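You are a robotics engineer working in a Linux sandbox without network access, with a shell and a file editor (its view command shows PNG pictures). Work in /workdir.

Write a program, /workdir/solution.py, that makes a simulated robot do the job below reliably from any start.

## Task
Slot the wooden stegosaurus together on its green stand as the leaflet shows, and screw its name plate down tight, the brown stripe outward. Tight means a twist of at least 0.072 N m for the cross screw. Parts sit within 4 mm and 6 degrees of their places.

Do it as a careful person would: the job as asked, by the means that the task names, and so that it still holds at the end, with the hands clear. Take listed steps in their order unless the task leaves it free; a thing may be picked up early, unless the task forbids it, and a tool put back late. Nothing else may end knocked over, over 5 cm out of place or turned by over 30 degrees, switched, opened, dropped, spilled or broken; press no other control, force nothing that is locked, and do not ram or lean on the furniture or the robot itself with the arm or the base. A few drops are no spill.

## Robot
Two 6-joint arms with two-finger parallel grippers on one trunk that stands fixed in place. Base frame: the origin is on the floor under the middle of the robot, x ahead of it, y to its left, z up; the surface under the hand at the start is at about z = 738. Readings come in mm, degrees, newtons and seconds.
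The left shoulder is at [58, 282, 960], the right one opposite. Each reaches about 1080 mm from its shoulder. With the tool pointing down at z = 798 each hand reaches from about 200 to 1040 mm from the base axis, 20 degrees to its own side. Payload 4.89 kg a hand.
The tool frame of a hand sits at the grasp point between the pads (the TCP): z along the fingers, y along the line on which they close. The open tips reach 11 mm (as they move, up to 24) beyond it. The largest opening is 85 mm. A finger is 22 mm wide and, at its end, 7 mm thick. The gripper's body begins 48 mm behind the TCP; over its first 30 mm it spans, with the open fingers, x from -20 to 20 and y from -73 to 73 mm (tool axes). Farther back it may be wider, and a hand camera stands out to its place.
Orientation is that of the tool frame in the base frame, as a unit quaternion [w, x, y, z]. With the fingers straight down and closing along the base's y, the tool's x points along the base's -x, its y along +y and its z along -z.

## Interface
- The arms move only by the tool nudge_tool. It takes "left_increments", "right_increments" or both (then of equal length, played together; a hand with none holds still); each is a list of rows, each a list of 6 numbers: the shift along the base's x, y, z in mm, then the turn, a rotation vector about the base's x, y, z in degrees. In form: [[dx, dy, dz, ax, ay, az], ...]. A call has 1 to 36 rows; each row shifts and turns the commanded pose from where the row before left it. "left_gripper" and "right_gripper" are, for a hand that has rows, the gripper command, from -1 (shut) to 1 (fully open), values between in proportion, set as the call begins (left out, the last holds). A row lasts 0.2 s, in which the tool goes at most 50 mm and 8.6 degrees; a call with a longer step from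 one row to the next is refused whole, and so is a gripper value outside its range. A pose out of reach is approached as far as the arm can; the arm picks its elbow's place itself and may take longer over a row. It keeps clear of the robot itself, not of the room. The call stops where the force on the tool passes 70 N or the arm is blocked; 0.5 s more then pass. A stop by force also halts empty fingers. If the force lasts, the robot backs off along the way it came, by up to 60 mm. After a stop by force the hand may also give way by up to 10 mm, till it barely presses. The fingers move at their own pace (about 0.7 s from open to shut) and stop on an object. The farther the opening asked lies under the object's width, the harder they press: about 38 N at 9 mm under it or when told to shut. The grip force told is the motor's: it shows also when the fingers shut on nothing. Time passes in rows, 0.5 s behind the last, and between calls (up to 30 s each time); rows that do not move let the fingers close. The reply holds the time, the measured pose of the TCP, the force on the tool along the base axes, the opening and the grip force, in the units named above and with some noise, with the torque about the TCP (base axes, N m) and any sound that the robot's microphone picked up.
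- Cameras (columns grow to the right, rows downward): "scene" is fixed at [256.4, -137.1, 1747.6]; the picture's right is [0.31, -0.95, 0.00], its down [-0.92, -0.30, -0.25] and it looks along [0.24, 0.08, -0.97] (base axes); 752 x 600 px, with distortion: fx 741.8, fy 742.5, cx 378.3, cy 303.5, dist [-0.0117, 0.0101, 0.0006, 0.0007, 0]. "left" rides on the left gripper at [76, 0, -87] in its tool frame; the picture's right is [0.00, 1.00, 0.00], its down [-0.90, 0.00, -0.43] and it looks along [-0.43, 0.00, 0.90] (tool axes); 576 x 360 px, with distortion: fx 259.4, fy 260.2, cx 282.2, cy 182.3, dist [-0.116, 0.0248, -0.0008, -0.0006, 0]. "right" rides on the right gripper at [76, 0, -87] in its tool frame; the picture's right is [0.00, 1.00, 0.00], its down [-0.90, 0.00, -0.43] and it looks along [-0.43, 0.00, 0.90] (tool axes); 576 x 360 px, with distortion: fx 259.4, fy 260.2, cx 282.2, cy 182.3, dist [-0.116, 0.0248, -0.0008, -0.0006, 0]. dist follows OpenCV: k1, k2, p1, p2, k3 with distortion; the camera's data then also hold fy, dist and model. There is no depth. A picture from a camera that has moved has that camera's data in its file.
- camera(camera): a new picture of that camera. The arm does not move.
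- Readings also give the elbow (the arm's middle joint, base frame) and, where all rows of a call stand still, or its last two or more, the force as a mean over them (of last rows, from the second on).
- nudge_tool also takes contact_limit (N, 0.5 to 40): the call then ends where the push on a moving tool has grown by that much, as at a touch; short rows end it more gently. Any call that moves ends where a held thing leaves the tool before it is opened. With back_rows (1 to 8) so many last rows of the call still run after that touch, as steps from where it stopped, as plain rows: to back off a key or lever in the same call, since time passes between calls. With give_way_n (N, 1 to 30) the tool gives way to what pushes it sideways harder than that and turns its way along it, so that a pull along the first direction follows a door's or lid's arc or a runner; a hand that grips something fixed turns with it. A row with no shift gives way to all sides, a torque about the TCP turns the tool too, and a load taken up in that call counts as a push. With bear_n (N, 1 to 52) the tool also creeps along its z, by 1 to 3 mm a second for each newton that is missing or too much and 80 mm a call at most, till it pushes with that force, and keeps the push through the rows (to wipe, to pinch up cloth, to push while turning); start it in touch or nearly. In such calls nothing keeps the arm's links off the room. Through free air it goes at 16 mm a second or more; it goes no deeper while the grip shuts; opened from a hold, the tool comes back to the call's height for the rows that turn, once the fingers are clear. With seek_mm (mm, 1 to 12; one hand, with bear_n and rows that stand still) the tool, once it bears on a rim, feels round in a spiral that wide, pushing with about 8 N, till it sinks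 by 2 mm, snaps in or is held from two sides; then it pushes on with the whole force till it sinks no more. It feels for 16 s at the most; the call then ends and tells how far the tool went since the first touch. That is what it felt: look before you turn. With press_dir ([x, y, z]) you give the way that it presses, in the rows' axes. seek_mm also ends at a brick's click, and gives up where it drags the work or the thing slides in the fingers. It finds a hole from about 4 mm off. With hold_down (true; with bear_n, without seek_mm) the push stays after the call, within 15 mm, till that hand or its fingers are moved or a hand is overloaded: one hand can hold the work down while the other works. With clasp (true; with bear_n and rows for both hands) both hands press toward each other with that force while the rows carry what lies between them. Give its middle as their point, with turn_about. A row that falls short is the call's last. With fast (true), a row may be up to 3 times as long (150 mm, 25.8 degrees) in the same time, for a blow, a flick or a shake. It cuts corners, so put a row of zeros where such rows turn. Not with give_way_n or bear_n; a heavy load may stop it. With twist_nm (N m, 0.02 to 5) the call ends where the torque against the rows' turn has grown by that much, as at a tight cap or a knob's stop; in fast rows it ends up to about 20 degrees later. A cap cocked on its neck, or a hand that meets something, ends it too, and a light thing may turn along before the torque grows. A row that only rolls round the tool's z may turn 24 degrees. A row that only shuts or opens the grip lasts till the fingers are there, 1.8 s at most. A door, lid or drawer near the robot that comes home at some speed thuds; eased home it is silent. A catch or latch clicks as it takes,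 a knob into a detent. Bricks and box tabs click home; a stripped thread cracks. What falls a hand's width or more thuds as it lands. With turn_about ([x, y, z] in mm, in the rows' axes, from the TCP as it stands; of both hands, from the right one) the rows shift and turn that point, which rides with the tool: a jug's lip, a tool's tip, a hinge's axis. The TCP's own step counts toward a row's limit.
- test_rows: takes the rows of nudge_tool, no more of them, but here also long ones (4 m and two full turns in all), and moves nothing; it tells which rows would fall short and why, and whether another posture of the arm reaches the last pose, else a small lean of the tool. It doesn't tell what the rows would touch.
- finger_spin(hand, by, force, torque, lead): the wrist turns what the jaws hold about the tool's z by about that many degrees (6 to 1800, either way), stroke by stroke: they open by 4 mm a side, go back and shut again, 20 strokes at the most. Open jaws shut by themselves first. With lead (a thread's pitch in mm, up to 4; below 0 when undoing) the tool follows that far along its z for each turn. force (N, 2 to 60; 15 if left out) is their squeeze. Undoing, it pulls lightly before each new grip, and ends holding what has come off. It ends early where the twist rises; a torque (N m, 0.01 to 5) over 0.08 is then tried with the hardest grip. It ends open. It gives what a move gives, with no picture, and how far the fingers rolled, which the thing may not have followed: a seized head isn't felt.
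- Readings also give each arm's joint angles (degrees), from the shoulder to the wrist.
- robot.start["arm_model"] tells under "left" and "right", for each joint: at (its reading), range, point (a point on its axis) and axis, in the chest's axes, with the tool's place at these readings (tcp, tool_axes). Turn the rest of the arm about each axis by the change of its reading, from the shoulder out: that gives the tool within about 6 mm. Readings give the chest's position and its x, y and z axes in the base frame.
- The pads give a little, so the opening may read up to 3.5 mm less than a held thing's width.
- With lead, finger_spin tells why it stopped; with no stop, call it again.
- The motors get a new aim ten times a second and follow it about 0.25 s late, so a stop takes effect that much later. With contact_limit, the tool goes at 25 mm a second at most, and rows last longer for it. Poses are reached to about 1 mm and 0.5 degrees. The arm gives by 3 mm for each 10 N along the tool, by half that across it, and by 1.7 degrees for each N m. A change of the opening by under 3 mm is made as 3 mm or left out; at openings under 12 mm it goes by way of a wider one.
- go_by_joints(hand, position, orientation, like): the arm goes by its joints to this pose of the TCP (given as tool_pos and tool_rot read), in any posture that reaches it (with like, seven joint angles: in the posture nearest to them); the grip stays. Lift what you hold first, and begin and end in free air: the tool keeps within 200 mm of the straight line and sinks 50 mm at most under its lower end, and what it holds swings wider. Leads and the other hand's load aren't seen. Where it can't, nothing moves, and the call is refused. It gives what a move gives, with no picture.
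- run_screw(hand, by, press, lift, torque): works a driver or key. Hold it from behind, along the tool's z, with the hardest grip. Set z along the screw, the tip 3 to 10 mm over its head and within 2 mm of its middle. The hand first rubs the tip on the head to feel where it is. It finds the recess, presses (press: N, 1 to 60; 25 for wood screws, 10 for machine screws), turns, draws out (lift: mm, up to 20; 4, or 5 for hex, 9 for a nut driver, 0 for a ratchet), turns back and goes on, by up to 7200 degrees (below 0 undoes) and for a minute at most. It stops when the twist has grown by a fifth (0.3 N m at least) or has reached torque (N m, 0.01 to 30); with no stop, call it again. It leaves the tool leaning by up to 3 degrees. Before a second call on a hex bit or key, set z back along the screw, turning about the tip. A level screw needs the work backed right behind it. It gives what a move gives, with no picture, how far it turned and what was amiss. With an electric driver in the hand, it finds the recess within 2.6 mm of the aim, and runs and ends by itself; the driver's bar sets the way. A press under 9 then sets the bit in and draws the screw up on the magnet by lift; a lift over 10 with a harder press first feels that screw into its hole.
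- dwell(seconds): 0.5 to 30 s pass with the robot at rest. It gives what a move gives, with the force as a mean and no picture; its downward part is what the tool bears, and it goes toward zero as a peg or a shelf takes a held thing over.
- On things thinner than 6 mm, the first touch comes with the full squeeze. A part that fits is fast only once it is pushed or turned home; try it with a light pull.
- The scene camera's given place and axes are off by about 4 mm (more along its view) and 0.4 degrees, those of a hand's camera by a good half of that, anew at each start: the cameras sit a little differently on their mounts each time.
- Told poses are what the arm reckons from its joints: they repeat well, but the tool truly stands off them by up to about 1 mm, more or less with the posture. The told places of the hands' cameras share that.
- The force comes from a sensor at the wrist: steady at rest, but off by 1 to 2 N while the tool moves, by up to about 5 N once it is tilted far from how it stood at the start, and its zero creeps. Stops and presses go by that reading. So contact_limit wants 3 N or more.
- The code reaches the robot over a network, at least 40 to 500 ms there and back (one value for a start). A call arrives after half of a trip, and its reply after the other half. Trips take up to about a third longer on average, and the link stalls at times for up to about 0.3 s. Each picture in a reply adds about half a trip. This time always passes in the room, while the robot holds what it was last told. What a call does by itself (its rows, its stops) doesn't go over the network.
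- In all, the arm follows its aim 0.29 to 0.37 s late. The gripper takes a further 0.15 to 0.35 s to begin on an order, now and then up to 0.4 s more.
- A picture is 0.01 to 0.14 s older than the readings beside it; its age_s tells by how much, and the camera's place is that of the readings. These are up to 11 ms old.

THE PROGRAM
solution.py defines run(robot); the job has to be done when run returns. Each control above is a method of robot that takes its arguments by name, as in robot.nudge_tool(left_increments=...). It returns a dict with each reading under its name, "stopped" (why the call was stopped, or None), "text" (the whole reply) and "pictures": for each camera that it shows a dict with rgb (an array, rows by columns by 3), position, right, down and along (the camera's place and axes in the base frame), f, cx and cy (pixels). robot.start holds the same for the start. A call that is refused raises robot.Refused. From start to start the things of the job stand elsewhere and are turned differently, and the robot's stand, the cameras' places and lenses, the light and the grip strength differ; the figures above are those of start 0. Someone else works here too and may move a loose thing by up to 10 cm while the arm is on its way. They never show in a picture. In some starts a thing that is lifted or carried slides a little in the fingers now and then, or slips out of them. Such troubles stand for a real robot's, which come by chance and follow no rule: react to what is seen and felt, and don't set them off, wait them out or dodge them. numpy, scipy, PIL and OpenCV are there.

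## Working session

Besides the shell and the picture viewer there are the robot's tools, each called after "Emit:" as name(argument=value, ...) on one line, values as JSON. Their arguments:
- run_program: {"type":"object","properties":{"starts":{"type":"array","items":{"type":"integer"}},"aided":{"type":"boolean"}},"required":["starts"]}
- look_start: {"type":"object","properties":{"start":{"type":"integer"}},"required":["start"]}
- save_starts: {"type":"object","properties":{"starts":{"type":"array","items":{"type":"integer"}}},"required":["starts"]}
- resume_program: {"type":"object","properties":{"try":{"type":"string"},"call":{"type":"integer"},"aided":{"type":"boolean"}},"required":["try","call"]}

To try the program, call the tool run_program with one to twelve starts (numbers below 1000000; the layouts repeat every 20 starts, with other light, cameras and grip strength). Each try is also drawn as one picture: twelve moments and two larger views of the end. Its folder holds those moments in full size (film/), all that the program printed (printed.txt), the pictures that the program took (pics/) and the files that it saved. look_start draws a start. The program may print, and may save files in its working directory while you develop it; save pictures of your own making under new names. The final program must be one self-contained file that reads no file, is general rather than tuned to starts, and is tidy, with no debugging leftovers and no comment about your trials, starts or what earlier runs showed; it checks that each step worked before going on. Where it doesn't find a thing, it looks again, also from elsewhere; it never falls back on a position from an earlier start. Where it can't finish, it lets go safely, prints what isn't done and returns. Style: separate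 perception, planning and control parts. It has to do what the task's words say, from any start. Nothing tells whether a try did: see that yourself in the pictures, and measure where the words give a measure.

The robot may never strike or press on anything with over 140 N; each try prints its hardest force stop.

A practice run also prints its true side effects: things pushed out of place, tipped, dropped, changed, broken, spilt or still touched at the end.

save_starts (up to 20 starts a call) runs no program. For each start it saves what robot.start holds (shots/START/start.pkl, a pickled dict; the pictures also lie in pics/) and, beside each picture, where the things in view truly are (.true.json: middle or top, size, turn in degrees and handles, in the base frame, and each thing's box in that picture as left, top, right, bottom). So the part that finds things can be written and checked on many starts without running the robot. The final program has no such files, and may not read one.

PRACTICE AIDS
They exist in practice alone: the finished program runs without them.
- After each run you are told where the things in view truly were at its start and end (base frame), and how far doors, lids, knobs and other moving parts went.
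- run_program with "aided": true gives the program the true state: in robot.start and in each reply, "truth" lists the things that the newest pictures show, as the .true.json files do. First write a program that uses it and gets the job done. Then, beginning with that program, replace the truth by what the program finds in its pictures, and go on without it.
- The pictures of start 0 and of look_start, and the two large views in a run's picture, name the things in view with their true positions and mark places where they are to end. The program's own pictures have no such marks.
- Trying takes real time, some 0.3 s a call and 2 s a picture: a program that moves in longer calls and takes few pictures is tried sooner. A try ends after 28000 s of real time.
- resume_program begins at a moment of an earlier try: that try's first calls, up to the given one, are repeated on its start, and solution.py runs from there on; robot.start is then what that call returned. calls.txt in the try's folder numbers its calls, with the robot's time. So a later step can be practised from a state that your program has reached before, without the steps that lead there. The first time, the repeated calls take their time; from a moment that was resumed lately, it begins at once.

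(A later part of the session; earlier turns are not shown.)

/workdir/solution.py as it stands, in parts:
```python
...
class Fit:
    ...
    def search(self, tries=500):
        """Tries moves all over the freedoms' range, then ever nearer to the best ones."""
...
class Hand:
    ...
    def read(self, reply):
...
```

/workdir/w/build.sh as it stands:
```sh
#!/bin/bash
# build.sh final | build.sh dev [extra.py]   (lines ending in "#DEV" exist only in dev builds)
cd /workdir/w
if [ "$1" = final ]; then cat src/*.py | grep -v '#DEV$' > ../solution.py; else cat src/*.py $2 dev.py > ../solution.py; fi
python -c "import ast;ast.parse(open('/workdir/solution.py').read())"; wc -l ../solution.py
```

Emit:
run_program(starts=[91,120,121,122,123,124], aided=true)

```text
start 91: the program ran to its end; ended at 1707 s after 590 calls; force stops 0; side effects: none; picture: runs/053_start91/film.png
truly, at the start (base frame, mm): dinosaur stand middle [545.0, 57.0, 757.0], turned -92.0 degrees; short leg frame middle [631.0, -206.0, 795.0], turned -13.0 degrees; tall leg frame middle [625.0, 280.0, 803.0], turned 14.0 degrees; red rib middle [536.0, 258.0, 792.0], turned 14.0 degrees; orange rib middle [586.0, -195.0, 802.0], turned -13.0 degrees; yellow rib middle [581.0, 269.0, 797.0], turned 14.0 degrees; blue rib middle [491.0, 247.0, 785.0], turned 14.0 degrees; tail spike piece middle [541.0, -185.0, 777.0], turned -13.0 degrees; dinosaur backbone middle [681.0, -52.0, 801.0], turned -85.0 degrees; dinosaur head middle [427.0, 202.0, 760.0], turned 106.0 degrees; name plate middle [418.0, -53.0, 771.0], turned -83.0 degrees; cross screw middle [693.0, 152.0, 752.0], turned 131.0 degrees; cross screw middle [356.0, 1.0, 752.0], turned -169.0 degrees; red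 round brick middle [586.0, 449.0, 760.0], turned 90.0 degrees; purple two-by-two brick middle [582.0, 511.0, 760.0], turned -86.0 degrees; white two-by-three brick middle [503.0, 485.0, 760.0], turned -89.0 degrees
truly, at the end (base frame, mm): dinosaur stand middle [535.0, 46.0, 757.0], turned -93.0 degrees; short leg frame middle [557.0, 109.0, 795.0], turned -93.0 degrees; tall leg frame middle [550.0, -19.0, 803.0], turned 87.0 degrees; red rib middle [556.0, 77.0, 855.0], turned 87.0 degrees; orange rib middle [554.0, 45.0, 862.0], turned -93.0 degrees; yellow rib middle [552.0, 13.0, 862.0], turned 87.0 degrees; blue rib middle [548.0, -51.0, 847.0], turned -93.0 degrees; tail spike piece middle [546.0, -85.0, 843.0], turned -93.0 degrees; dinosaur backbone middle [553.0, 31.0, 837.0], turned -93.0 degrees; dinosaur head middle [562.0, 184.0, 838.0], turned -93.0 degrees; name plate middle [492.0, 49.0, 767.0], turned -92.0 degrees; cross screw middle [490.0, 10.0, 765.0], turned 47.0 degrees; cross screw middle [494.0, 86.0, 765.0], turned 12.0 degrees; white two-by-three brick middle [503.0, 485.0, 760.0], turned -89.0 degrees; pink two-by-three brick middle [434.0, 558.0, 760.0], turned -88.0 degrees; corrugated card middle [528.0, -492.0, 763.0], turned -88.0 degrees
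All done.

start 120: the program ran to its end; ended at 1552 s after 556 calls; force stops 0; side effects: none; picture: runs/053_start120/film.png
truly, at the start (base frame, mm): dinosaur stand middle [522.0, -134.0, 747.0], turned -91.0 degrees; short leg frame middle [594.0, -404.0, 785.0], turned -22.0 degrees; tall leg frame middle [511.0, 207.0, 793.0], turned 43.0 degrees; red rib middle [444.0, 144.0, 782.0], turned 43.0 degrees; orange rib middle [551.0, -387.0, 792.0], turned -22.0 degrees; yellow rib middle [477.0, 175.0, 787.0], turned 43.0 degrees; blue rib middle [410.0, 113.0, 775.0], turned 43.0 degrees; tail spike piece middle [508.0, -370.0, 767.0], turned -22.0 degrees; dinosaur backbone middle [643.0, -105.0, 791.0], turned -81.0 degrees; dinosaur head middle [603.0, 96.0, 750.0], turned -165.0 degrees; name plate middle [378.0, -76.0, 761.0], turned -81.0 degrees; cross screw middle [322.0, -94.0, 742.0], turned -156.0 degrees; cross screw middle [325.0, -3.0, 742.0], turned 136.0 degrees; backbone rest middle [641.0, -92.0, 769.0], turned -81.0 degrees; red round brick middle [500.0, 344.0, 750.0], turned 97.0 degrees; slotted stand middle [551.0, -387.0, 746.0], turned -112.0 degrees
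truly, at the end (base frame, mm): dinosaur stand middle [512.0, -146.0, 747.0], turned -90.0 degrees; short leg frame middle [531.0, -82.0, 785.0], turned -90.0 degrees; tall leg frame middle [531.0, -210.0, 793.0], turned 90.0 degrees; red rib middle [531.0, -114.0, 845.0], turned 89.0 degrees; orange rib middle [531.0, -146.0, 852.0], turned -90.0 degrees; yellow rib middle [531.0, -178.0, 852.0], turned 89.0 degrees; blue rib middle [531.0, -242.0, 837.0], turned -90.0 degrees; tail spike piece middle [530.0, -276.0, 833.0], turned -91.0 degrees; dinosaur backbone middle [531.0, -160.0, 827.0], turned -90.0 degrees; dinosaur head middle [531.0, -7.0, 828.0], turned -90.0 degrees; name plate middle [469.0, -146.0, 757.0], turned -90.0 degrees; cross screw middle [469.0, -184.0, 755.0], turned -53.0 degrees; cross screw middle [469.0, -108.0, 755.0], turned -52.0 degrees; yellow two-by-two sloped brick middle [479.0, 469.0, 750.0], turned 96.0 degrees; yellow two-by-three building plate middle [401.0, 448.0, 744.0], turned -80.0 degrees; stubby screwdriver middle [411.0, -278.0, 791.0], turned 104.0 degrees
All done.

start 121: the program ran to its end; ended at 1866 s after 637 calls; force stops 0; side effects: none; picture: runs/053_start121/film.png
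truly, at the start (base frame, mm): dinosaur stand middle [545.0, 63.0, 757.0], turned -83.0 degrees; short leg frame middle [631.0, -146.0, 795.0], turned 14.0 degrees; tall leg frame middle [599.0, 319.0, 804.0], turned 4.0 degrees; red rib middle [507.0, 312.0, 792.0], turned 4.0 degrees; orange rib middle [586.0, -157.0, 802.0], turned 14.0 degrees; yellow rib middle [553.0, 316.0, 798.0], turned 4.0 degrees; blue rib middle [461.0, 309.0, 785.0], turned 4.0 degrees; tail spike piece middle [541.0, -168.0, 777.0], turned 14.0 degrees; dinosaur backbone middle [680.0, 134.0, 801.0], turned -84.0 degrees; dinosaur head middle [489.0, 221.0, 761.0], turned -4.0 degrees; name plate middle [406.0, 87.0, 771.0], turned -75.0 degrees; cross screw middle [631.0, 89.0, 753.0], turned 32.0 degrees; cross screw middle [750.0, 36.0, 753.0], turned 136.0 degrees; slotted stand middle [530.0, 314.0, 756.0], turned -86.0 degrees; red round brick middle [540.0, 526.0, 761.0], turned 98.0 degrees; stubby screwdriver middle [459.0, -110.0, 802.0], turned 101.0 degrees
truly, at the end (base frame, mm): dinosaur stand middle [532.0, 55.0, 757.0], turned -84.0 degrees; short leg frame middle [544.0, 121.0, 795.0], turned 96.0 degrees; tall leg frame middle [557.0, -6.0, 804.0], turned 96.0 degrees; red rib middle [548.0, 89.0, 855.0], turned 98.0 degrees; orange rib middle [551.0, 57.0, 862.0], turned 96.0 degrees; yellow rib middle [554.0, 26.0, 863.0], turned 96.0 degrees; blue rib middle [561.0, -38.0, 847.0], turned -84.0 degrees; tail spike piece middle [564.0, -72.0, 843.0], turned 96.0 degrees; dinosaur backbone middle [552.0, 44.0, 837.0], turned -84.0 degrees; dinosaur head middle [536.0, 196.0, 838.0], turned -84.0 degrees; name plate middle [489.0, 50.0, 767.0], turned -84.0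 degrees; cross screw middle [485.0, 89.0, 765.0], turned -86.0 degrees; cross screw middle [493.0, 13.0, 765.0], turned -51.0 degrees; corrugated card middle [604.0, -414.0, 763.0], turned -80.0 degrees; daisy blotter middle [693.0, -399.0, 763.0], turned -80.0 degrees; drying rest middle [693.0, -399.0, 755.0], turned -80.0 degrees
All done.

start 122: the program ran to its end; ended at 1774 s after 638 calls; force stops 0; side effects: none; picture: runs/053_start122/film.png
truly, at the start (base frame, mm): dinosaur stand middle [470.0, -174.0, 755.0], turned -86.0 degrees; short leg frame middle [497.0, -341.0, 793.0], turned -4.0 degrees; tall leg frame middle [509.0, 91.0, 801.0], turned -33.0 degrees; red rib middle [432.0, 141.0, 790.0], turned -33.0 degrees; orange rib middle [451.0, -338.0, 800.0], turned -4.0 degrees; yellow rib middle [470.0, 116.0, 795.0], turned -33.0 degrees; blue rib middle [393.0, 166.0, 783.0], turned -33.0 degrees; tail spike piece middle [405.0, -335.0, 775.0], turned -4.0 degrees; dinosaur backbone middle [634.0, -197.0, 799.0], turned -98.0 degrees; dinosaur head middle [579.0, -79.0, 758.0], turned -101.0 degrees; name plate middle [356.0, -174.0, 769.0], turned -94.0 degrees; cross screw middle [593.0, -36.0, 750.0], turned -62.0 degrees; cross screw middle [439.0, -41.0, 750.0], turned -60.0 degrees; backbone rest middle [636.0, -184.0, 777.0], turned -98.0 degrees; slotted stand middle [451.0, -338.0, 754.0], turned -94.0 degrees; red round brick middle [557.0, 313.0, 758.0], turned 85.0 degrees
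truly, at the end (base frame, mm): dinosaur stand middle [464.0, -187.0, 755.0], turned -90.0 degrees; short leg frame middle [484.0, -123.0, 793.0], turned 90.0 degrees; tall leg frame middle [483.0, -251.0, 801.0], turned -91.0 degrees; red rib middle [483.0, -155.0, 853.0], turned -91.0 degrees; orange rib middle [483.0, -187.0, 860.0], turned 89.0 degrees; yellow rib middle [483.0, -219.0, 860.0], turned -91.0 degrees; blue rib middle [482.0, -283.0, 845.0], turned -91.0 degrees; tail spike piece middle [482.0, -317.0, 841.0], turned 91.0 degrees; dinosaur backbone middle [483.0, -201.0, 835.0], turned -90.0 degrees; dinosaur head middle [484.0, -48.0, 836.0], turned -90.0 degrees; name plate middle [422.0, -187.0, 765.0], turned -90.0 degrees; cross screw middle [421.0, -149.0, 763.0], turned -17.0 degrees; cross screw middle [421.0, -225.0, 763.0], turned -122.0 degrees; stubby screwdriver middle [343.0, -376.0, 799.0], turned 89.0 degrees; pink two-by-three brick middle [416.0, 434.0, 758.0], turned -93.0 degrees; yellow two-by-three building plate middle [483.0, 435.0, 752.0], turned -92.0 degrees
All done.

start 123: the program ran to its end; ended at 2301 s after 678 calls; force stops 0; side effects: none; picture: runs/053_start123/film.png
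truly, at the start (base frame, mm): dinosaur stand middle [773.0, -34.0, 745.0], turned -80.0 degrees; short leg frame middle [730.0, -266.0, 783.0], turned 39.0 degrees; tall leg frame middle [819.0, 213.0, 791.0], turned -20.0 degrees; red rib middle [732.0, 244.0, 780.0], turned -20.0 degrees; orange rib middle [694.0, -295.0, 790.0], turned 39.0 degrees; yellow rib middle [775.0, 229.0, 785.0], turned -20.0 degrees; blue rib middle [689.0, 260.0, 773.0], turned -20.0 degrees; tail spike piece middle [658.0, -324.0, 765.0], turned 39.0 degrees; dinosaur backbone middle [916.0, 21.0, 789.0], turned -81.0 degrees; dinosaur head middle [766.0, 126.0, 748.0], turned -170.0 degrees; name plate middle [622.0, 58.0, 759.0], turned -88.0 degrees; cross screw middle [681.0, -113.0, 740.0], turned 151.0 degrees; cross screw middle [849.0, -272.0, 740.0], turned 171.0 degrees; stubby screwdriver middle [630.0, -146.0, 789.0], turned 88.0 degrees; slotted stand middle [694.0, -295.0, 744.0], turned -51.0 degrees; fittings stand middle [626.0, -38.0, 755.0], turned -88.0 degrees
truly, at the end (base frame, mm): dinosaur stand middle [764.0, -45.0, 745.0], turned -80.0 degrees; short leg frame middle [772.0, 21.0, 783.0], turned 100.0 degrees; tall leg frame middle [794.0, -105.0, 791.0], turned -81.0 degrees; red rib middle [778.0, -10.0, 843.0], turned -80.0 degrees; orange rib middle [783.0, -41.0, 850.0], turned 100.0 degrees; yellow rib middle [789.0, -73.0, 850.0], turned -78.0 degrees; blue rib middle [799.0, -136.0, 835.0], turned -80.0 degrees; tail spike piece middle [805.0, -170.0, 831.0], turned 100.0 degrees; dinosaur backbone middle [785.0, -55.0, 825.0], turned -80.0 degrees; dinosaur head middle [760.0, 96.0, 826.0], turned -80.0 degrees; name plate middle [722.0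, -52.0, 755.0], turned -80.0 degrees; cross screw middle [716.0, -15.0, 753.0], turned 139.0 degrees; cross screw middle [728.0, -90.0, 753.0], turned 6.0 degrees; pink two-by-three brick middle [662.0, 514.0, 748.0], turned -87.0 degrees; white two-by-three brick middle [733.0, 443.0, 748.0], turned -88.0 degrees
All done.

start 124: the program ran to its end; ended at 1734 s after 596 calls; force stops 0; side effects: none; picture: runs/053_start124/film.png
truly, at the start (base frame, mm): dinosaur stand middle [611.0, -16.0, 743.0], turned -103.0 degrees; short leg frame middle [506.0, -257.0, 781.0], turned -13.0 degrees; tall leg frame middle [607.0, 153.0, 790.0], turned -25.0 degrees; red rib middle [523.0, 192.0, 778.0], turned -25.0 degrees; orange rib middle [462.0, -246.0, 788.0], turned -13.0 degrees; yellow rib middle [565.0, 172.0, 784.0], turned -25.0 degrees; blue rib middle [482.0, 211.0, 771.0], turned -25.0 degrees; tail spike piece middle [417.0, -236.0, 763.0], turned -13.0 degrees; dinosaur backbone middle [738.0, -56.0, 787.0], turned -101.0 degrees; dinosaur head middle [570.0, 299.0, 747.0], turned 131.0 degrees; name plate middle [492.0, 60.0, 757.0], turned -109.0 degrees; cross screw middle [617.0, 304.0, 739.0], turned -177.0 degrees; cross screw middle [687.0, -309.0, 739.0], turned 76.0 degrees; stubby screwdriver middle [424.0, -132.0, 787.0], turned 67.0 degrees; fittings stand middle [461.0, -31.0, 753.0], turned -109.0 degrees; slotted stand middle [462.0, -246.0, 742.0], turned -103.0 degrees
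truly, at the end (base frame, mm): dinosaur stand middle [595.0, -28.0, 743.0], turned -106.0 degrees; short leg frame middle [631.0, 29.0, 781.0], turned -106.0 degrees; tall leg frame middle [596.0, -94.0, 790.0], turned -106.0 degrees; red rib middle [622.0, -2.0, 841.0], turned -106.0 degrees; orange rib middle [613.0, -33.0, 848.0], turned -105.0 degrees; yellow rib middle [604.0, -63.0, 849.0], turned -105.0 degrees; blue rib middle [587.0, -125.0, 833.0], turned -106.0 degrees; tail spike piece middle [578.0, -158.0, 830.0], turned -106.0 degrees; dinosaur backbone middle [609.0, -45.0, 823.0], turned -106.0 degrees; dinosaur head middle [651.0, 102.0, 825.0], turned -106.0 degrees; name plate middle [554.0, -17.0, 753.0], turned -106.0 degrees; cross screw middle [564.0, 20.0, 751.0], turned 25.0 degrees; cross screw middle [543.0, -53.0, 751.0], turned -47.0 degrees; corrugated card middle [501.0, -482.0, 749.0], turned -99.0 degrees; daisy blotter middle [590.0, -497.0, 749.0], turned -99.0 degrees; drying rest middle [590.0, -497.0, 741.0], turned -99.0 degrees
All done.
```

```bash
cd /workdir/runs; ls 053_start91 | head -20; for s in 91 120 121 122 123 124; do echo "== $s"; grep -E "TROUBLE|from under|drag|any hold|stopover" 053_start$s/out.txt | cut -c1-150; done
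```

```text
calls.log
calls.txt
film
film.png
log.pkl
out.txt
pics
printed.txt
solution.py
start.pkl
== 91
== 120
== 121
 194.2 c90 p30 stopover right [20.89 0.00 15.51 | -103.79 -29.28 96.84] [538.51 -69.98 751.65 | 0.00 -78.00 84.83]
 444.5 c158 p43 stopover left [20.89 6.00 15.51 | -102.00 0.00 90.00] [603.34 -66.80 751.65 | -0.00 -78.00 40.94]
1595.0 c526 p136 TROUBLE the tail spikes isn't where it was
== 122
 393.4 c159 p62 stopover right [20.89 -0.00 15.51 | 102.00 0.00 -90.00] [565.60 4.24 748.05 | -0.00 -78.00 -53.41]
== 123
 275.9 c100 p31 TROUBLE the screw 1 isn't where it was
 589.5 c173 p50 TROUBLE the screw 2 isn't where it was
1845.6 c509 p129 TROUBLE the blue rib isn't where it was
== 124
```

```bash
cd /workdir/w && ./build.sh final && python -m pyflakes ../solution.py 2>&1 | head; cat > unused.py <<'E'
import ast,re,collections
s=open('/workdir/solution.py').read(); t=ast.parse(s)
words=collections.Counter(re.findall(r'[A-Za-z_][A-Za-z_0-9]*',re.sub(r'""".*?"""','',s,flags=re.S)))
for n in ast.walk(t):
    names=[]
    if isinstance(n,(ast.FunctionDef,ast.ClassDef)): names=[n.name]
    if isinstance(n,ast.Name) and isinstance(n.ctx,ast.Store): names=[n.id]
    if isinstance(n,ast.Attribute) and isinstance(n.ctx,ast.Store): names=[n.attr]
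    if isinstance(n,ast.alias): names=[n.asname or n.name]
    for x in names:
        if words[x]<2: print('unused',x,getattr(n,'lineno',0))
    if isinstance(n,ast.FunctionDef):
        loads={m.id for m in ast.walk(n) if isinstance(m,ast.Name) and isinstance(m.ctx,ast.Load)}
        st={m.id for m in ast.walk(n) if isinstance(m,ast.Name) and isinstance(m.ctx,ast.Store)}|{a.arg for a in n.args.args}
        for x in st-loads-{'_','self'}: print('local',n.name,x,n.lineno)
print(max(map(len,s.splitlines())), sum(len(l)>150 for l in s.splitlines()))
print([l for l in s.splitlines() if re.search(r'DEV|note\(|_TAG|truth|pickle|open\(|print\(',l)])
E
python unused.py
```

```text
3272 ../solution.py
python3.13: No module named pyflakes
local sight watching 3055
150 0
['        print("Not done: " + ", ".join(map(" ".join, self.steps)) if self.steps else "All done.")', '        print(f"Couldn\'t {verb} the {name}: {reason}.")']
```

```bash
cd /workdir/w && cat x_drop.py x_drop2.py && ./build.sh dev x_drop.py
```

```text
_rng = np.random.default_rng()
_budget = {}
_play = Arm.play
def _drop(s):
    name = s.load.name; _budget[name] = np.inf
    note("DROP", name, s.load.pose, inverse(_Spy.world.bodies["stand"].pose) @ s.load.pose)
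    _play(s, [np.zeros(6)] * 4, s.width + 12); _play(s, [np.zeros(6)] * 2, 0); _play(s, [np.zeros(6)] * 4)
def _play2(s, rows, opening=None, **o):
    if s.load and s.load.name in _DROPPED and opening is None:
        name = s.load.name; _budget.setdefault(name, _rng.uniform(60, 560))
        run = np.cumsum(norm(np.array(rows)[:, :3]))
        if run[-1] > _budget[name]:
            k = int(np.argmax(run > _budget[name])) + 1
            _play(s, rows[:k], **o); _drop(s); rows = list(rows[k:]) + [np.zeros(6)]
        _budget[name] -= run[-1]
    return _play(s, rows, opening, **o)
Arm.play = _play2
_app = Fitting.approach
def _app2(s):
    _app(s)
    if s.part.name in _DROPPED and _budget.get(s.part.name, 0) < 1e6: _drop(s.arm)
Fitting.approach = _app2
_DROPPED = ("name plate", *Job.WOODWORK)
def run(robot):
    j = Job(robot); j.ATTEMPTS = 5
    for verb, name in [("survey", "kit"), ("fit", "name plate"), ("reach", "backbone")] + [("fit", n) for n in Job.WOODWORK]:
        if not j.persist(verb, name):
            note("FAILED", name)
            if name in ("short legs", "tall legs", "backbone"): break
    j.handler.unload()


_rng = np.random.default_rng()
_budget = {}
_play = Arm.play
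def _drop(s):
    name = s.load.name; _budget[name] = np.inf
    note("DROP", name, s.load.pose, inverse(_Spy.world.bodies["stand"].pose) @ s.load.pose)
    _play(s, [np.zeros(6)] * 4, s.width + 12); _play(s, [np.zeros(6)] * 2, 0); _play(s, [np.zeros(6)] * 4)
def _play2(s, rows, opening=None, **o):
    if s.load and s.load.name in _DROPPED and opening is None:
        name = s.load.name; _budget.setdefault(name, _rng.uniform(60, 560))
        run = np.cumsum(norm(np.array(rows)[:, :3]))
        if run[-1] > _budget[name]:
            k = int(np.argmax(run > _budget[name])) + 1
            _play(s, rows[:k], **o); _drop(s); rows = list(rows[k:]) + [np.zeros(6)]
        _budget[name] -= run[-1]
    return _play(s, rows, opening, **o)
Arm.play = _play2
_app = Fitting.approach
def _app2(s):
    _app(s)
    if s.part.name in _DROPPED and _budget.get(s.part.name, 0) < 1e6: _drop(s.arm)
Fitting.approach = _app2
_DROPPED = ("name plate", "screw 1", "screw 2", "screwdriver")
def run(robot):
    j = Job(robot); j.ATTEMPTS = 5
    j.steps = j.steps[:j.steps.index(("reach", "backbone"))]
    j.do()
3423 ../solution.py
```

Emit:
run_program(starts=[64,66,67,70,72,77], aided=true)

```text
start 64: the program ran to its end; ended at 1590 s after 690 calls; force stops 0; side effects: none; picture: runs/054_start64/film.png
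truly, at the start (base frame, mm): dinosaur stand middle [611.0, -16.0, 738.0], turned -103.0 degrees; short leg frame middle [506.0, -257.0, 776.0], turned -13.0 degrees; tall leg frame middle [607.0, 153.0, 785.0], turned -25.0 degrees; red rib middle [523.0, 192.0, 773.0], turned -25.0 degrees; orange rib middle [462.0, -246.0, 783.0], turned -13.0 degrees; yellow rib middle [565.0, 172.0, 779.0], turned -25.0 degrees; blue rib middle [482.0, 211.0, 766.0], turned -25.0 degrees; tail spike piece middle [417.0, -236.0, 758.0], turned -13.0 degrees; dinosaur backbone middle [738.0, -56.0, 782.0], turned -101.0 degrees; dinosaur head middle [570.0, 299.0, 742.0], turned 131.0 degrees; name plate middle [492.0, 60.0, 752.0], turned -109.0 degrees; cross screw middle [617.0, 304.0, 734.0], turned -177.0 degrees; cross screw middle [687.0, -309.0, 734.0], turned 76.0 degrees; stubby screwdriver middle [424.0, -132.0, 783.0], turned 67.0 degrees; fittings stand middle [461.0, -31.0, 748.0], turned -109.0 degrees; slotted stand middle [462.0, -246.0, 737.0], turned -103.0 degrees
truly, at the end (base frame, mm): dinosaur stand middle [613.0, -20.0, 738.0], turned -103.0 degrees; short leg frame middle [646.0, 39.0, 776.0], turned -103.0 degrees; tall leg frame middle [618.0, -86.0, 785.0], turned -103.0 degrees; red rib middle [639.0, 8.0, 836.0], turned 77.0 degrees; orange rib middle [632.0, -23.0, 843.0], turned -103.0 degrees; yellow rib middle [625.0, -54.0, 844.0], turned 78.0 degrees; blue rib middle [611.0, -116.0, 829.0], turned 78.0 degrees; tail spike piece middle [604.0, -149.0, 825.0], turned -103.0 degrees; dinosaur backbone middle [629.0, -36.0, 818.0], turned -103.0 degrees; dinosaur head middle [663.0, 113.0, 819.0], turned -103.0 degrees; name plate middle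 [572.0, -12.0, 748.0], turned -102.0 degrees; cross screw middle [617.0, 304.0, 734.0], turned -177.0 degrees; cross screw middle [687.0, -309.0, 734.0], turned 76.0 degrees; backbone rest middle [740.0, -42.0, 761.0], turned -101.0 degrees; slotted stand middle [557.0, 200.0, 737.0], turned -121.0 degrees; stegosaurus leaflet middle [941.0, -25.0, 863.0], turned -105.0 degrees

start 66: the program ran to its end; ended at 1405 s after 663 calls; force stops 0; side effects: none; picture: runs/054_start66/film.png
truly, at the start (base frame, mm): dinosaur stand middle [439.0, -73.0, 738.0], turned -86.0 degrees; short leg frame middle [509.0, -323.0, 776.0], turned 6.0 degrees; tall leg frame middle [550.0, 232.0, 785.0], turned 12.0 degrees; red rib middle [461.0, 212.0, 773.0], turned 12.0 degrees; orange rib middle [463.0, -327.0, 783.0], turned 6.0 degrees; yellow rib middle [506.0, 222.0, 779.0], turned 12.0 degrees; blue rib middle [416.0, 202.0, 766.0], turned 12.0 degrees; tail spike piece middle [417.0, -332.0, 758.0], turned 6.0 degrees; dinosaur backbone middle [560.0, -40.0, 782.0], turned -90.0 degrees; dinosaur head middle [408.0, 76.0, 742.0], turned -47.0 degrees; name plate middle [308.0, -11.0, 752.0], turned -92.0 degrees; cross screw middle [467.0, -234.0, 734.0], turned 23.0 degrees; cross screw middle [536.0, -257.0, 734.0], turned 137.0 degrees; stegosaurus leaflet middle [737.0, -47.0, 863.0], turned -90.0 degrees; slotted stand middle [463.0, -327.0, 737.0], turned -84.0 degrees; red round brick middle [510.0, 402.0, 742.0], turned 90.0 degrees
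truly, at the end (base frame, mm): dinosaur stand middle [439.0, -70.0, 738.0], turned -86.0 degrees; short leg frame middle [453.0, -4.0, 776.0], turned 94.0 degrees; tall leg frame middle [463.0, -132.0, 785.0], turned 95.0 degrees; red rib middle [456.0, -36.0, 836.0], turned -86.0 degrees; orange rib middle [459.0, -68.0, 843.0], turned 92.0 degrees; yellow rib middle [461.0, -99.0, 844.0], turned -86.0 degrees; blue rib middle [465.0, -163.0, 828.0], turned -85.0 degrees; tail spike piece middle [468.0, -197.0, 825.0], turned 94.0 degrees; dinosaur backbone middle [459.0, -81.0, 818.0], turned -86.0 degrees; dinosaur head middle [512.0, 115.0, 740.0], turned 59.0 degrees; name plate middle [395.0, -74.0, 748.0], turned -85.0 degrees; slotted stand middle [484.0, 214.0, 737.0], turned -80.0 degrees; backbone rest middle [560.0, -26.0, 761.0], turned -90.0 degrees; stegosaurus leaflet middle [737.0, -47.0, 863.0], turned -90.0 degrees; red round brick middle [510.0, 402.0, 742.0], turned 90.0 degrees; white two-by-three brick middle [427.0, 438.0, 742.0], turned -90.0 degrees
Couldn't fit the head: the head didn't pass to the left hand.

start 67: the program ran to its end; ended at 1100 s after 450 calls; force stops 0; side effects: none; picture: runs/054_start67/film.png
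truly, at the start (base frame, mm): dinosaur stand middle [526.0, -180.0, 747.0], turned -102.0 degrees; short leg frame middle [555.0, -441.0, 785.0], turned -44.0 degrees; tall leg frame middle [610.0, -1.0, 793.0], turned -19.0 degrees; red rib middle [523.0, 29.0, 782.0], turned -19.0 degrees; orange rib middle [522.0, -409.0, 792.0], turned -44.0 degrees; yellow rib middle [567.0, 14.0, 787.0], turned -19.0 degrees; blue rib middle [480.0, 44.0, 775.0], turned -19.0 degrees; tail spike piece middle [489.0, -377.0, 767.0], turned -44.0 degrees; dinosaur backbone middle [650.0, -254.0, 791.0], turned -103.0 degrees; dinosaur head middle [443.0, 127.0, 750.0], turned -175.0 degrees; name plate middle [386.0, -144.0, 761.0], turned -106.0 degrees; cross screw middle [375.0, -463.0, 742.0], turned -158.0 degrees; cross screw middle [349.0, -42.0, 742.0], turned -153.0 degrees; slotted stand middle [522.0, -409.0, 746.0], turned -134.0 degrees; stubby screwdriver middle [330.0, -340.0, 791.0], turned 70.0 degrees; red round brick middle [609.0, 227.0, 750.0], turned 83.0 degrees
truly, at the end (base frame, mm): dinosaur stand middle [509.0, -208.0, 747.0], turned -102.0 degrees; short leg frame middle [541.0, -149.0, 785.0], turned -102.0 degrees; tall leg frame middle [452.0, -32.0, 789.0], turned -31.0 degrees; red rib middle [524.0, 29.0, 782.0], turned -19.0 degrees; orange rib middle [522.0, -409.0, 792.0], turned -44.0 degrees; yellow rib middle [567.0, 14.0, 787.0], turned -19.0 degrees; blue rib middle [480.0, 44.0, 775.0], turned -19.0 degrees; tail spike piece middle [489.0, -377.0, 767.0], turned -44.0 degrees; dinosaur backbone middle [651.0, -254.0, 791.0], turned -103.0 degrees; dinosaur head middle [443.0, 127.0, 750.0], turned -175.0 degrees; name plate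 middle [463.0, -198.0, 757.0], turned -102.0 degrees; cross screw middle [375.0, -463.0, 742.0], turned -158.0 degrees; cross screw middle [349.0, -42.0, 742.0], turned -153.0 degrees; backbone rest middle [653.0, -241.0, 769.0], turned -103.0 degrees; slotted stand middle [546.0, 21.0, 746.0], turned -109.0 degrees; slotted stand middle [522.0, -409.0, 746.0], turned -134.0 degrees
Couldn't fit the tall legs: the tall legs didn't go in.

start 70: the program ran to its end; ended at 2560 s after 1010 calls; force stops 0; side effects: none; picture: runs/054_start70/film.png
truly, at the start (base frame, mm): dinosaur stand middle [696.0, -62.0, 755.0], turned 90.0 degrees; short leg frame middle [655.0, -352.0, 793.0], turned -30.0 degrees; tall leg frame middle [775.0, 162.0, 802.0], turned 2.0 degrees; red rib middle [683.0, 158.0, 790.0], turned 2.0 degrees; orange rib middle [615.0, -329.0, 800.0], turned -30.0 degrees; yellow rib middle [729.0, 160.0, 796.0], turned 2.0 degrees; blue rib middle [637.0, 156.0, 783.0], turned 2.0 degrees; tail spike piece middle [575.0, -307.0, 775.0], turned -30.0 degrees; dinosaur backbone middle [833.0, -30.0, 799.0], turned -84.0 degrees; dinosaur head middle [664.0, 247.0, 759.0], turned 77.0 degrees; name plate middle [580.0, -7.0, 769.0], turned -99.0 degrees; cross screw middle [595.0, 89.0, 751.0], turned 165.0 degrees; cross screw middle [771.0, -280.0, 751.0], turned 152.0 degrees; stubby screwdriver middle [546.0, -208.0, 799.0], turned 77.0 degrees; fittings stand middle [564.0, -102.0, 765.0], turned -99.0 degrees; slotted stand middle [615.0, -329.0, 754.0], turned -120.0 degrees
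truly, at the end (base frame, mm): dinosaur stand middle [702.0, -83.0, 755.0], turned 92.0 degrees; short leg frame middle [685.0, -148.0, 793.0], turned -88.0 degrees; tall leg frame middle [681.0, -21.0, 802.0], turned 92.0 degrees; red rib middle [684.0, -116.0, 861.0], turned -89.0 degrees; orange rib middle [683.0, -83.0, 866.0], turned -89.0 degrees; yellow rib middle [682.0, -51.0, 865.0], turned 91.0 degrees; blue rib middle [638.0, 157.0, 783.0], turned 2.0 degrees; tail spike piece middle [575.0, -307.0, 775.0], turned -30.0 degrees; dinosaur backbone middle [683.0, -72.0, 840.0], turned 91.0 degrees; dinosaur head middle [664.0, 247.0, 759.0], turned 77.0 degrees; name plate middle [746.0, -80.0, 765.0], turned 91.0 degrees; cross screw middle [595.0, 89.0, 751.0], turned 165.0 degrees; cross screw middle [771.0, -280.0, 751.0], turned 152.0 degrees; stubby screwdriver middle [546.0, -208.0, 799.0], turned 77.0 degrees; fittings stand middle [564.0, -102.0, 765.0], turned -99.0 degrees; backbone rest middle [832.0, -17.0, 778.0], turned -83.0 degrees
Couldn't fit the blue rib: the backbone isn't home.
Couldn't fit the tail spikes: the backbone isn't home.
Couldn't fit the head: the backbone isn't home.

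start 72: the program ran to its end; ended at 1919 s after 737 calls; force stops 0; side effects: none; picture: runs/054_start72/film.png
truly, at the start (base frame, mm): dinosaur stand middle [720.0, 34.0, 749.0], turned -88.0 degrees; short leg frame middle [805.0, -225.0, 787.0], turned 1.0 degrees; tall leg frame middle [860.0, 289.0, 795.0], turned -5.0 degrees; red rib middle [768.0, 297.0, 784.0], turned -5.0 degrees; orange rib middle [759.0, -226.0, 794.0], turned 1.0 degrees; yellow rib middle [814.0, 293.0, 789.0], turned -5.0 degrees; blue rib middle [722.0, 301.0, 777.0], turned -5.0 degrees; tail spike piece middle [713.0, -227.0, 769.0], turned 1.0 degrees; dinosaur backbone middle [873.0, 8.0, 793.0], turned -97.0 degrees; dinosaur head middle [724.0, 183.0, 752.0], turned 105.0 degrees; name plate middle [585.0, 41.0, 763.0], turned -101.0 degrees; cross screw middle [700.0, -110.0, 745.0], turned 58.0 degrees; cross screw middle [602.0, -278.0, 744.0], turned -165.0 degrees; stubby screwdriver middle [545.0, -159.0, 793.0], turned 75.0 degrees; fittings stand middle [566.0, -53.0, 759.0], turned -101.0 degrees; slotted stand middle [791.0, 295.0, 748.0], turned -95.0 degrees
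truly, at the end (base frame, mm): dinosaur stand middle [721.0, 30.0, 749.0], turned -88.0 degrees; short leg frame middle [738.0, 94.0, 787.0], turned -88.0 degrees; tall leg frame middle [742.0, -34.0, 795.0], turned -88.0 degrees; red rib middle [740.0, 61.0, 847.0], turned 91.0 degrees; orange rib middle [741.0, 29.0, 854.0], turned 92.0 degrees; yellow rib middle [742.0, -3.0, 855.0], turned -88.0 degrees; blue rib middle [743.0, -67.0, 839.0], turned -88.0 degrees; tail spike piece middle [743.0, -101.0, 835.0], turned -89.0 degrees; dinosaur backbone middle [741.0, 15.0, 829.0], turned -89.0 degrees; dinosaur head middle [643.0, -121.0, 750.0], turned -151.0 degrees; name plate middle [678.0, 30.0, 759.0], turned -87.0 degrees; cross screw middle [701.0, -111.0, 744.0], turned 10.0 degrees; cross screw middle [602.0, -278.0, 744.0], turned -165.0 degrees; fittings stand middle [566.0, -53.0, 759.0], turned -101.0 degrees; stubby screwdriver middle [545.0, -159.0, 793.0], turned 75.0 degrees; slotted stand middle [759.0, -226.0, 748.0], turned -89.0 degrees
Couldn't fit the head: the head isn't where it was.

start 77: the program ran to its end; ended at 2063 s after 831 calls; force stops 0; side effects: none; picture: runs/054_start77/film.png
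truly, at the start (base frame, mm): dinosaur stand middle [495.0, -214.0, 739.0], turned -96.0 degrees; short leg frame middle [528.0, -425.0, 777.0], turned -17.0 degrees; tall leg frame middle [690.0, 32.0, 785.0], turned -13.0 degrees; red rib middle [600.0, 52.0, 774.0], turned -13.0 degrees; orange rib middle [484.0, -411.0, 784.0], turned -17.0 degrees; yellow rib middle [645.0, 42.0, 779.0], turned -13.0 degrees; blue rib middle [555.0, 62.0, 767.0], turned -13.0 degrees; tail spike piece middle [440.0, -398.0, 759.0], turned -17.0 degrees; dinosaur backbone middle [656.0, -234.0, 783.0], turned -87.0 degrees; dinosaur head middle [556.0, 182.0, 742.0], turned 89.0 degrees; name plate middle [387.0, -38.0, 753.0], turned -92.0 degrees; cross screw middle [471.0, -503.0, 734.0], turned -136.0 degrees; cross screw middle [656.0, -441.0, 734.0], turned -36.0 degrees; stubby screwdriver middle [378.0, -241.0, 783.0], turned 84.0 degrees; backbone rest middle [655.0, -221.0, 761.0], turned -87.0 degrees; slotted stand middle [484.0, -411.0, 738.0], turned -107.0 degrees
truly, at the end (base frame, mm): dinosaur stand middle [496.0, -211.0, 739.0], turned -96.0 degrees; short leg frame middle [521.0, -149.0, 777.0], turned 85.0 degrees; tall leg frame middle [509.0, -276.0, 785.0], turned -96.0 degrees; red rib middle [519.0, -180.0, 837.0], turned 84.0 degrees; orange rib middle [516.0, -212.0, 844.0], turned 83.0 degrees; yellow rib middle [513.0, -244.0, 844.0], turned 85.0 degrees; blue rib middle [505.0, -308.0, 829.0], turned -96.0 degrees; tail spike piece middle [502.0, -342.0, 825.0], turned -96.0 degrees; dinosaur backbone middle [514.0, -226.0, 819.0], turned -96.0 degrees; dinosaur head middle [529.0, -73.0, 820.0], turned -96.0 degrees; name plate middle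 [454.0, -208.0, 749.0], turned -95.0 degrees; slotted stand middle [623.0, 46.0, 738.0], turned -102.0 degrees; fittings stand middle [382.0, -134.0, 749.0], turned -92.0 degrees; stubby screwdriver middle [378.0, -241.0, 783.0], turned 93.0 degrees; backbone rest middle [654.0, -228.0, 761.0], turned -83.0 degrees; slotted stand middle [484.0, -411.0, 738.0], turned -106.0 degrees
```

```bash
cd /workdir/runs; for s in 64 66 67 70 72 77; do echo "== $s drops $(grep -c DROP 054_start$s/out.txt)"; done; cd ../w; cat o.sh; echo; ./o.sh 66 "STEP|TROUBLE|DROP|plan|from under|drag|any hold|stopover|offer|grasp|width" 170 "STEP fit head"
```

```text
== 64 drops 10
== 66 drops 10
== 67 drops 3
== 70 drops 7
== 72 drops 10
== 77 drops 10
#!/bin/bash
# o.sh START|RUN [pattern] [width] [from step] [to step]: newest out.txt of that start, without the survey
case $1 in *_*) f=/workdir/runs/$1;; *) f=$(ls -d /workdir/runs/*_start$1 | tail -1);; esac; echo $f
sed -n "/${4:-.}/,/${5:-NEVER}/p" $f/out.txt | grep -v -E ' p([0-9]|1[0-9]|20) (find|stand |calib|touch [0-9])' | grep -E "${2:-.}" | sed "s/  */ /g; s/\[ /[/g; s/^ *[0-9.]* //; s/{'hand.*} //; s/\(\.[0-9]\)[0-9]\( [-0-9|]\|\]\)/\1\2/g" | cut -c1-${3:-200}

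/workdir/runs/054_start66
c525 p140 STEP fit head
c525 p140 plan head left [4.0 0.0 29.2 | 180.0 0.0 180.0] 0.00
c532 p141 grasp head 21.9 22 [-0.3 0. 0.5]
c539 p143 DROP head [446.3 70.7 835.4 | -0.5 -1.0 -85.0] [-140.7 17.4 88.9 | -0.5 -0.9 0.5]
c541 p143 TROUBLE the head isn't where it was
c542 p143 STEP fit head
c555 p149 plan head right [34.5 0.0 -0.8 | 0.0 66.0 180.0] 4.60 left [0.0 0.0 25.8 | 180.0 0.0 -90.0] 3.00
c562 p150 grasp head 21.9 22 [-1.9 -0.6 1.2]
c569 p152 offered [0.9 -0.5 -0.6 | -0.1 0.1 0.0] [-0.3 0.4 -0.6 | 0.1 0.2 -0.0] [0.6 0.5 0.4]
c572 p152 TROUBLE the head didn't pass to the left hand
c573 p152 STEP fit head
c573 p152 plan head right [34.0 0.0 -1.3 | 0.0 66.1 180.0] 0.00 left [0.0 0.0 25.8 | 180.0 0.0 -90.0] 3.00
c578 p154 offered [1.1 -0.8 -0.6 | -0.0 0.1 -0.0] [-0.1 0.3 -0.5 | 0.1 -0.2 0.0] [0.7 0.5 0.4]
c588 p154 TROUBLE the head didn't pass to the left hand
c590 p154 STEP fit head
c603 p160 stopover left [7.3 0.0 -2.8 | 0.0 -12.0 0.0] [573.9 111.4 750.7 | -178.7 -20.3 149.8]
c609 p161 grasp head 21.9 22 [-1.3 -0.3 2.3]
c628 p167 plan head right [34.5 0.0 -0.8 | 0.0 -66.0 0.0] 4.60 left [0.0 0.0 25.8 | 180.0 0.0 -90.0] 3.00
c635 p168 grasp head 22.4 22 [0.2 0.3 1.7]
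c642 p170 offered [-0.1 -0.3 -1.7 | 0.0 -0.0 -0.0] [0.4 0.2 -1.5 | -0.0 -1.1 0.0] [0.6 0.5 0.4 ]
c645 p170 TROUBLE the head didn't pass to the left hand
c646 p170 STEP fit head
c646 p170 plan head right [34.5 0.0 -0.8 | 0.0 -65.9 0.0] 0.00 left [0.0 0.0 25.8 | 180.0 0.0 -90.0] 3.00
c651 p172 offered [-0.2 -0.3 -2.0 | -0.1 -0.0 -0.0] [0.4 0.0 -1.2 | -0.0 -1.0 -0.0] [0.7 0.5 0.4 ]
c661 p172 TROUBLE the head didn't pass to the left hand
```

```bash
cd /workdir/w; sed -n 568,574p ../runs/054_start66/calls.log | cut -c1-330; grep -n -i "head" src/20_shapes.py src/47_plan.py | cut -c1-220; python z.py 2 "66:150,151,168,169:head:70"
```

```text
src/20_shapes.py:33:            corners.append(middle + radius * heading(90 * quarter + angle)[:2])
src/20_shapes.py:38:    return np.array([heading(360 * i / sides)[:2] * diameter / 2 + (x, y) for i in range(sides)])
src/20_shapes.py:120:            ahead = np.roll(loop, -1, 0)
src/20_shapes.py:121:            normals = unit(np.c_[(ahead - loop)[:, ::-1] * (1, -1), np.zeros(len(loop))])
src/20_shapes.py:122:            for a, b, normal, before in zip(loop, ahead, normals, np.roll(normals, 1, 0)):
src/20_shapes.py:132:        ahead = np.roll(rings, -1, 1)
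src/20_shapes.py:133:        sides = unit(np.cross(ahead[:-1] - rings[:-1], rings[1:] - rings[:-1]))
src/20_shapes.py:138:            self.edge(np.eye(4), rings[i, j], ahead[i, j], faces[i, j], faces[i + 1, j], sharp, tinted(z))
src/20_shapes.py:231:def head_shape():
src/20_shapes.py:258:SCREW_LENGTH, SHANK_LENGTH, SHANK, SCREW_HEAD, THREAD_DEPTH, THREAD_PITCH = 16.0, 12.0, 4.0, 9.0, 5.0, 0.8
src/20_shapes.py:263:    profile = [(0, 3.6), (0.7, 4.8), (SHANK_LENGTH, 4.8), (SHANK_LENGTH, SCREW_HEAD), (SCREW_LENGTH - 0.3, 8.7)]
src/20_shapes.py:322:    "head": head_shape(),
src/47_plan.py:11:        self.opening = float(round(width + (5 if width == SCREW_HEAD else 13)))
src/47_plan.py:61:    elif name == "head":
src/47_plan.py:83:            grips.append(Grip(lying @ tool, 12.0, 2 + abs(heading(yaw)[1]) + abs(offset) / 6 + abs(roll) / 20, True, True))
src/47_plan.py:86:        grips += pinches((0, 0, SHANK_LENGTH), -UP, y, SCREW_HEAD, beyond=0.9)
src/47_plan.py:112:            tool, lever = tips @ shift(z=-finger_reach(width)), abs((skin.mean(0) - tips[:3, 3]) @ heading(yaw))
src/47_plan.py:199:    "head": Seat("backbone", shift(NECK_X - SOCKET_X, 0, NECK_TOP - SOCKET_DEPTH), SOCKET_DEPTH, SOCKET_DEPTH + 16,
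src/47_plan.py:204:OVERHANGING = {"blue rib": ("orange rib", "red rib"), "tail spikes": ("orange rib", "red rib"), "head": ("orange rib", "yellow rib")}
src/47_plan.py:378:              "backbone": [(x, 0) for x in (0, -32, 32, 50, -50, 62, -62)], "head": [(SOCKET_X, 0)]}.get(part.name, [(0, 0)])
src/47_plan.py:397:        tilt = turn(*lean * heading(away + 90))
src/47_plan.py:416:    tilts = [turn()] + [turn(*lean * heading(swing)) for lean in (22, 42) for swing in range(0, 360, 60)]
src/47_plan.py:417:    for stroke in sorted((TOW * heading(yaw) for yaw in range(0, 360, 20)), key=crowding)[:4]:
```

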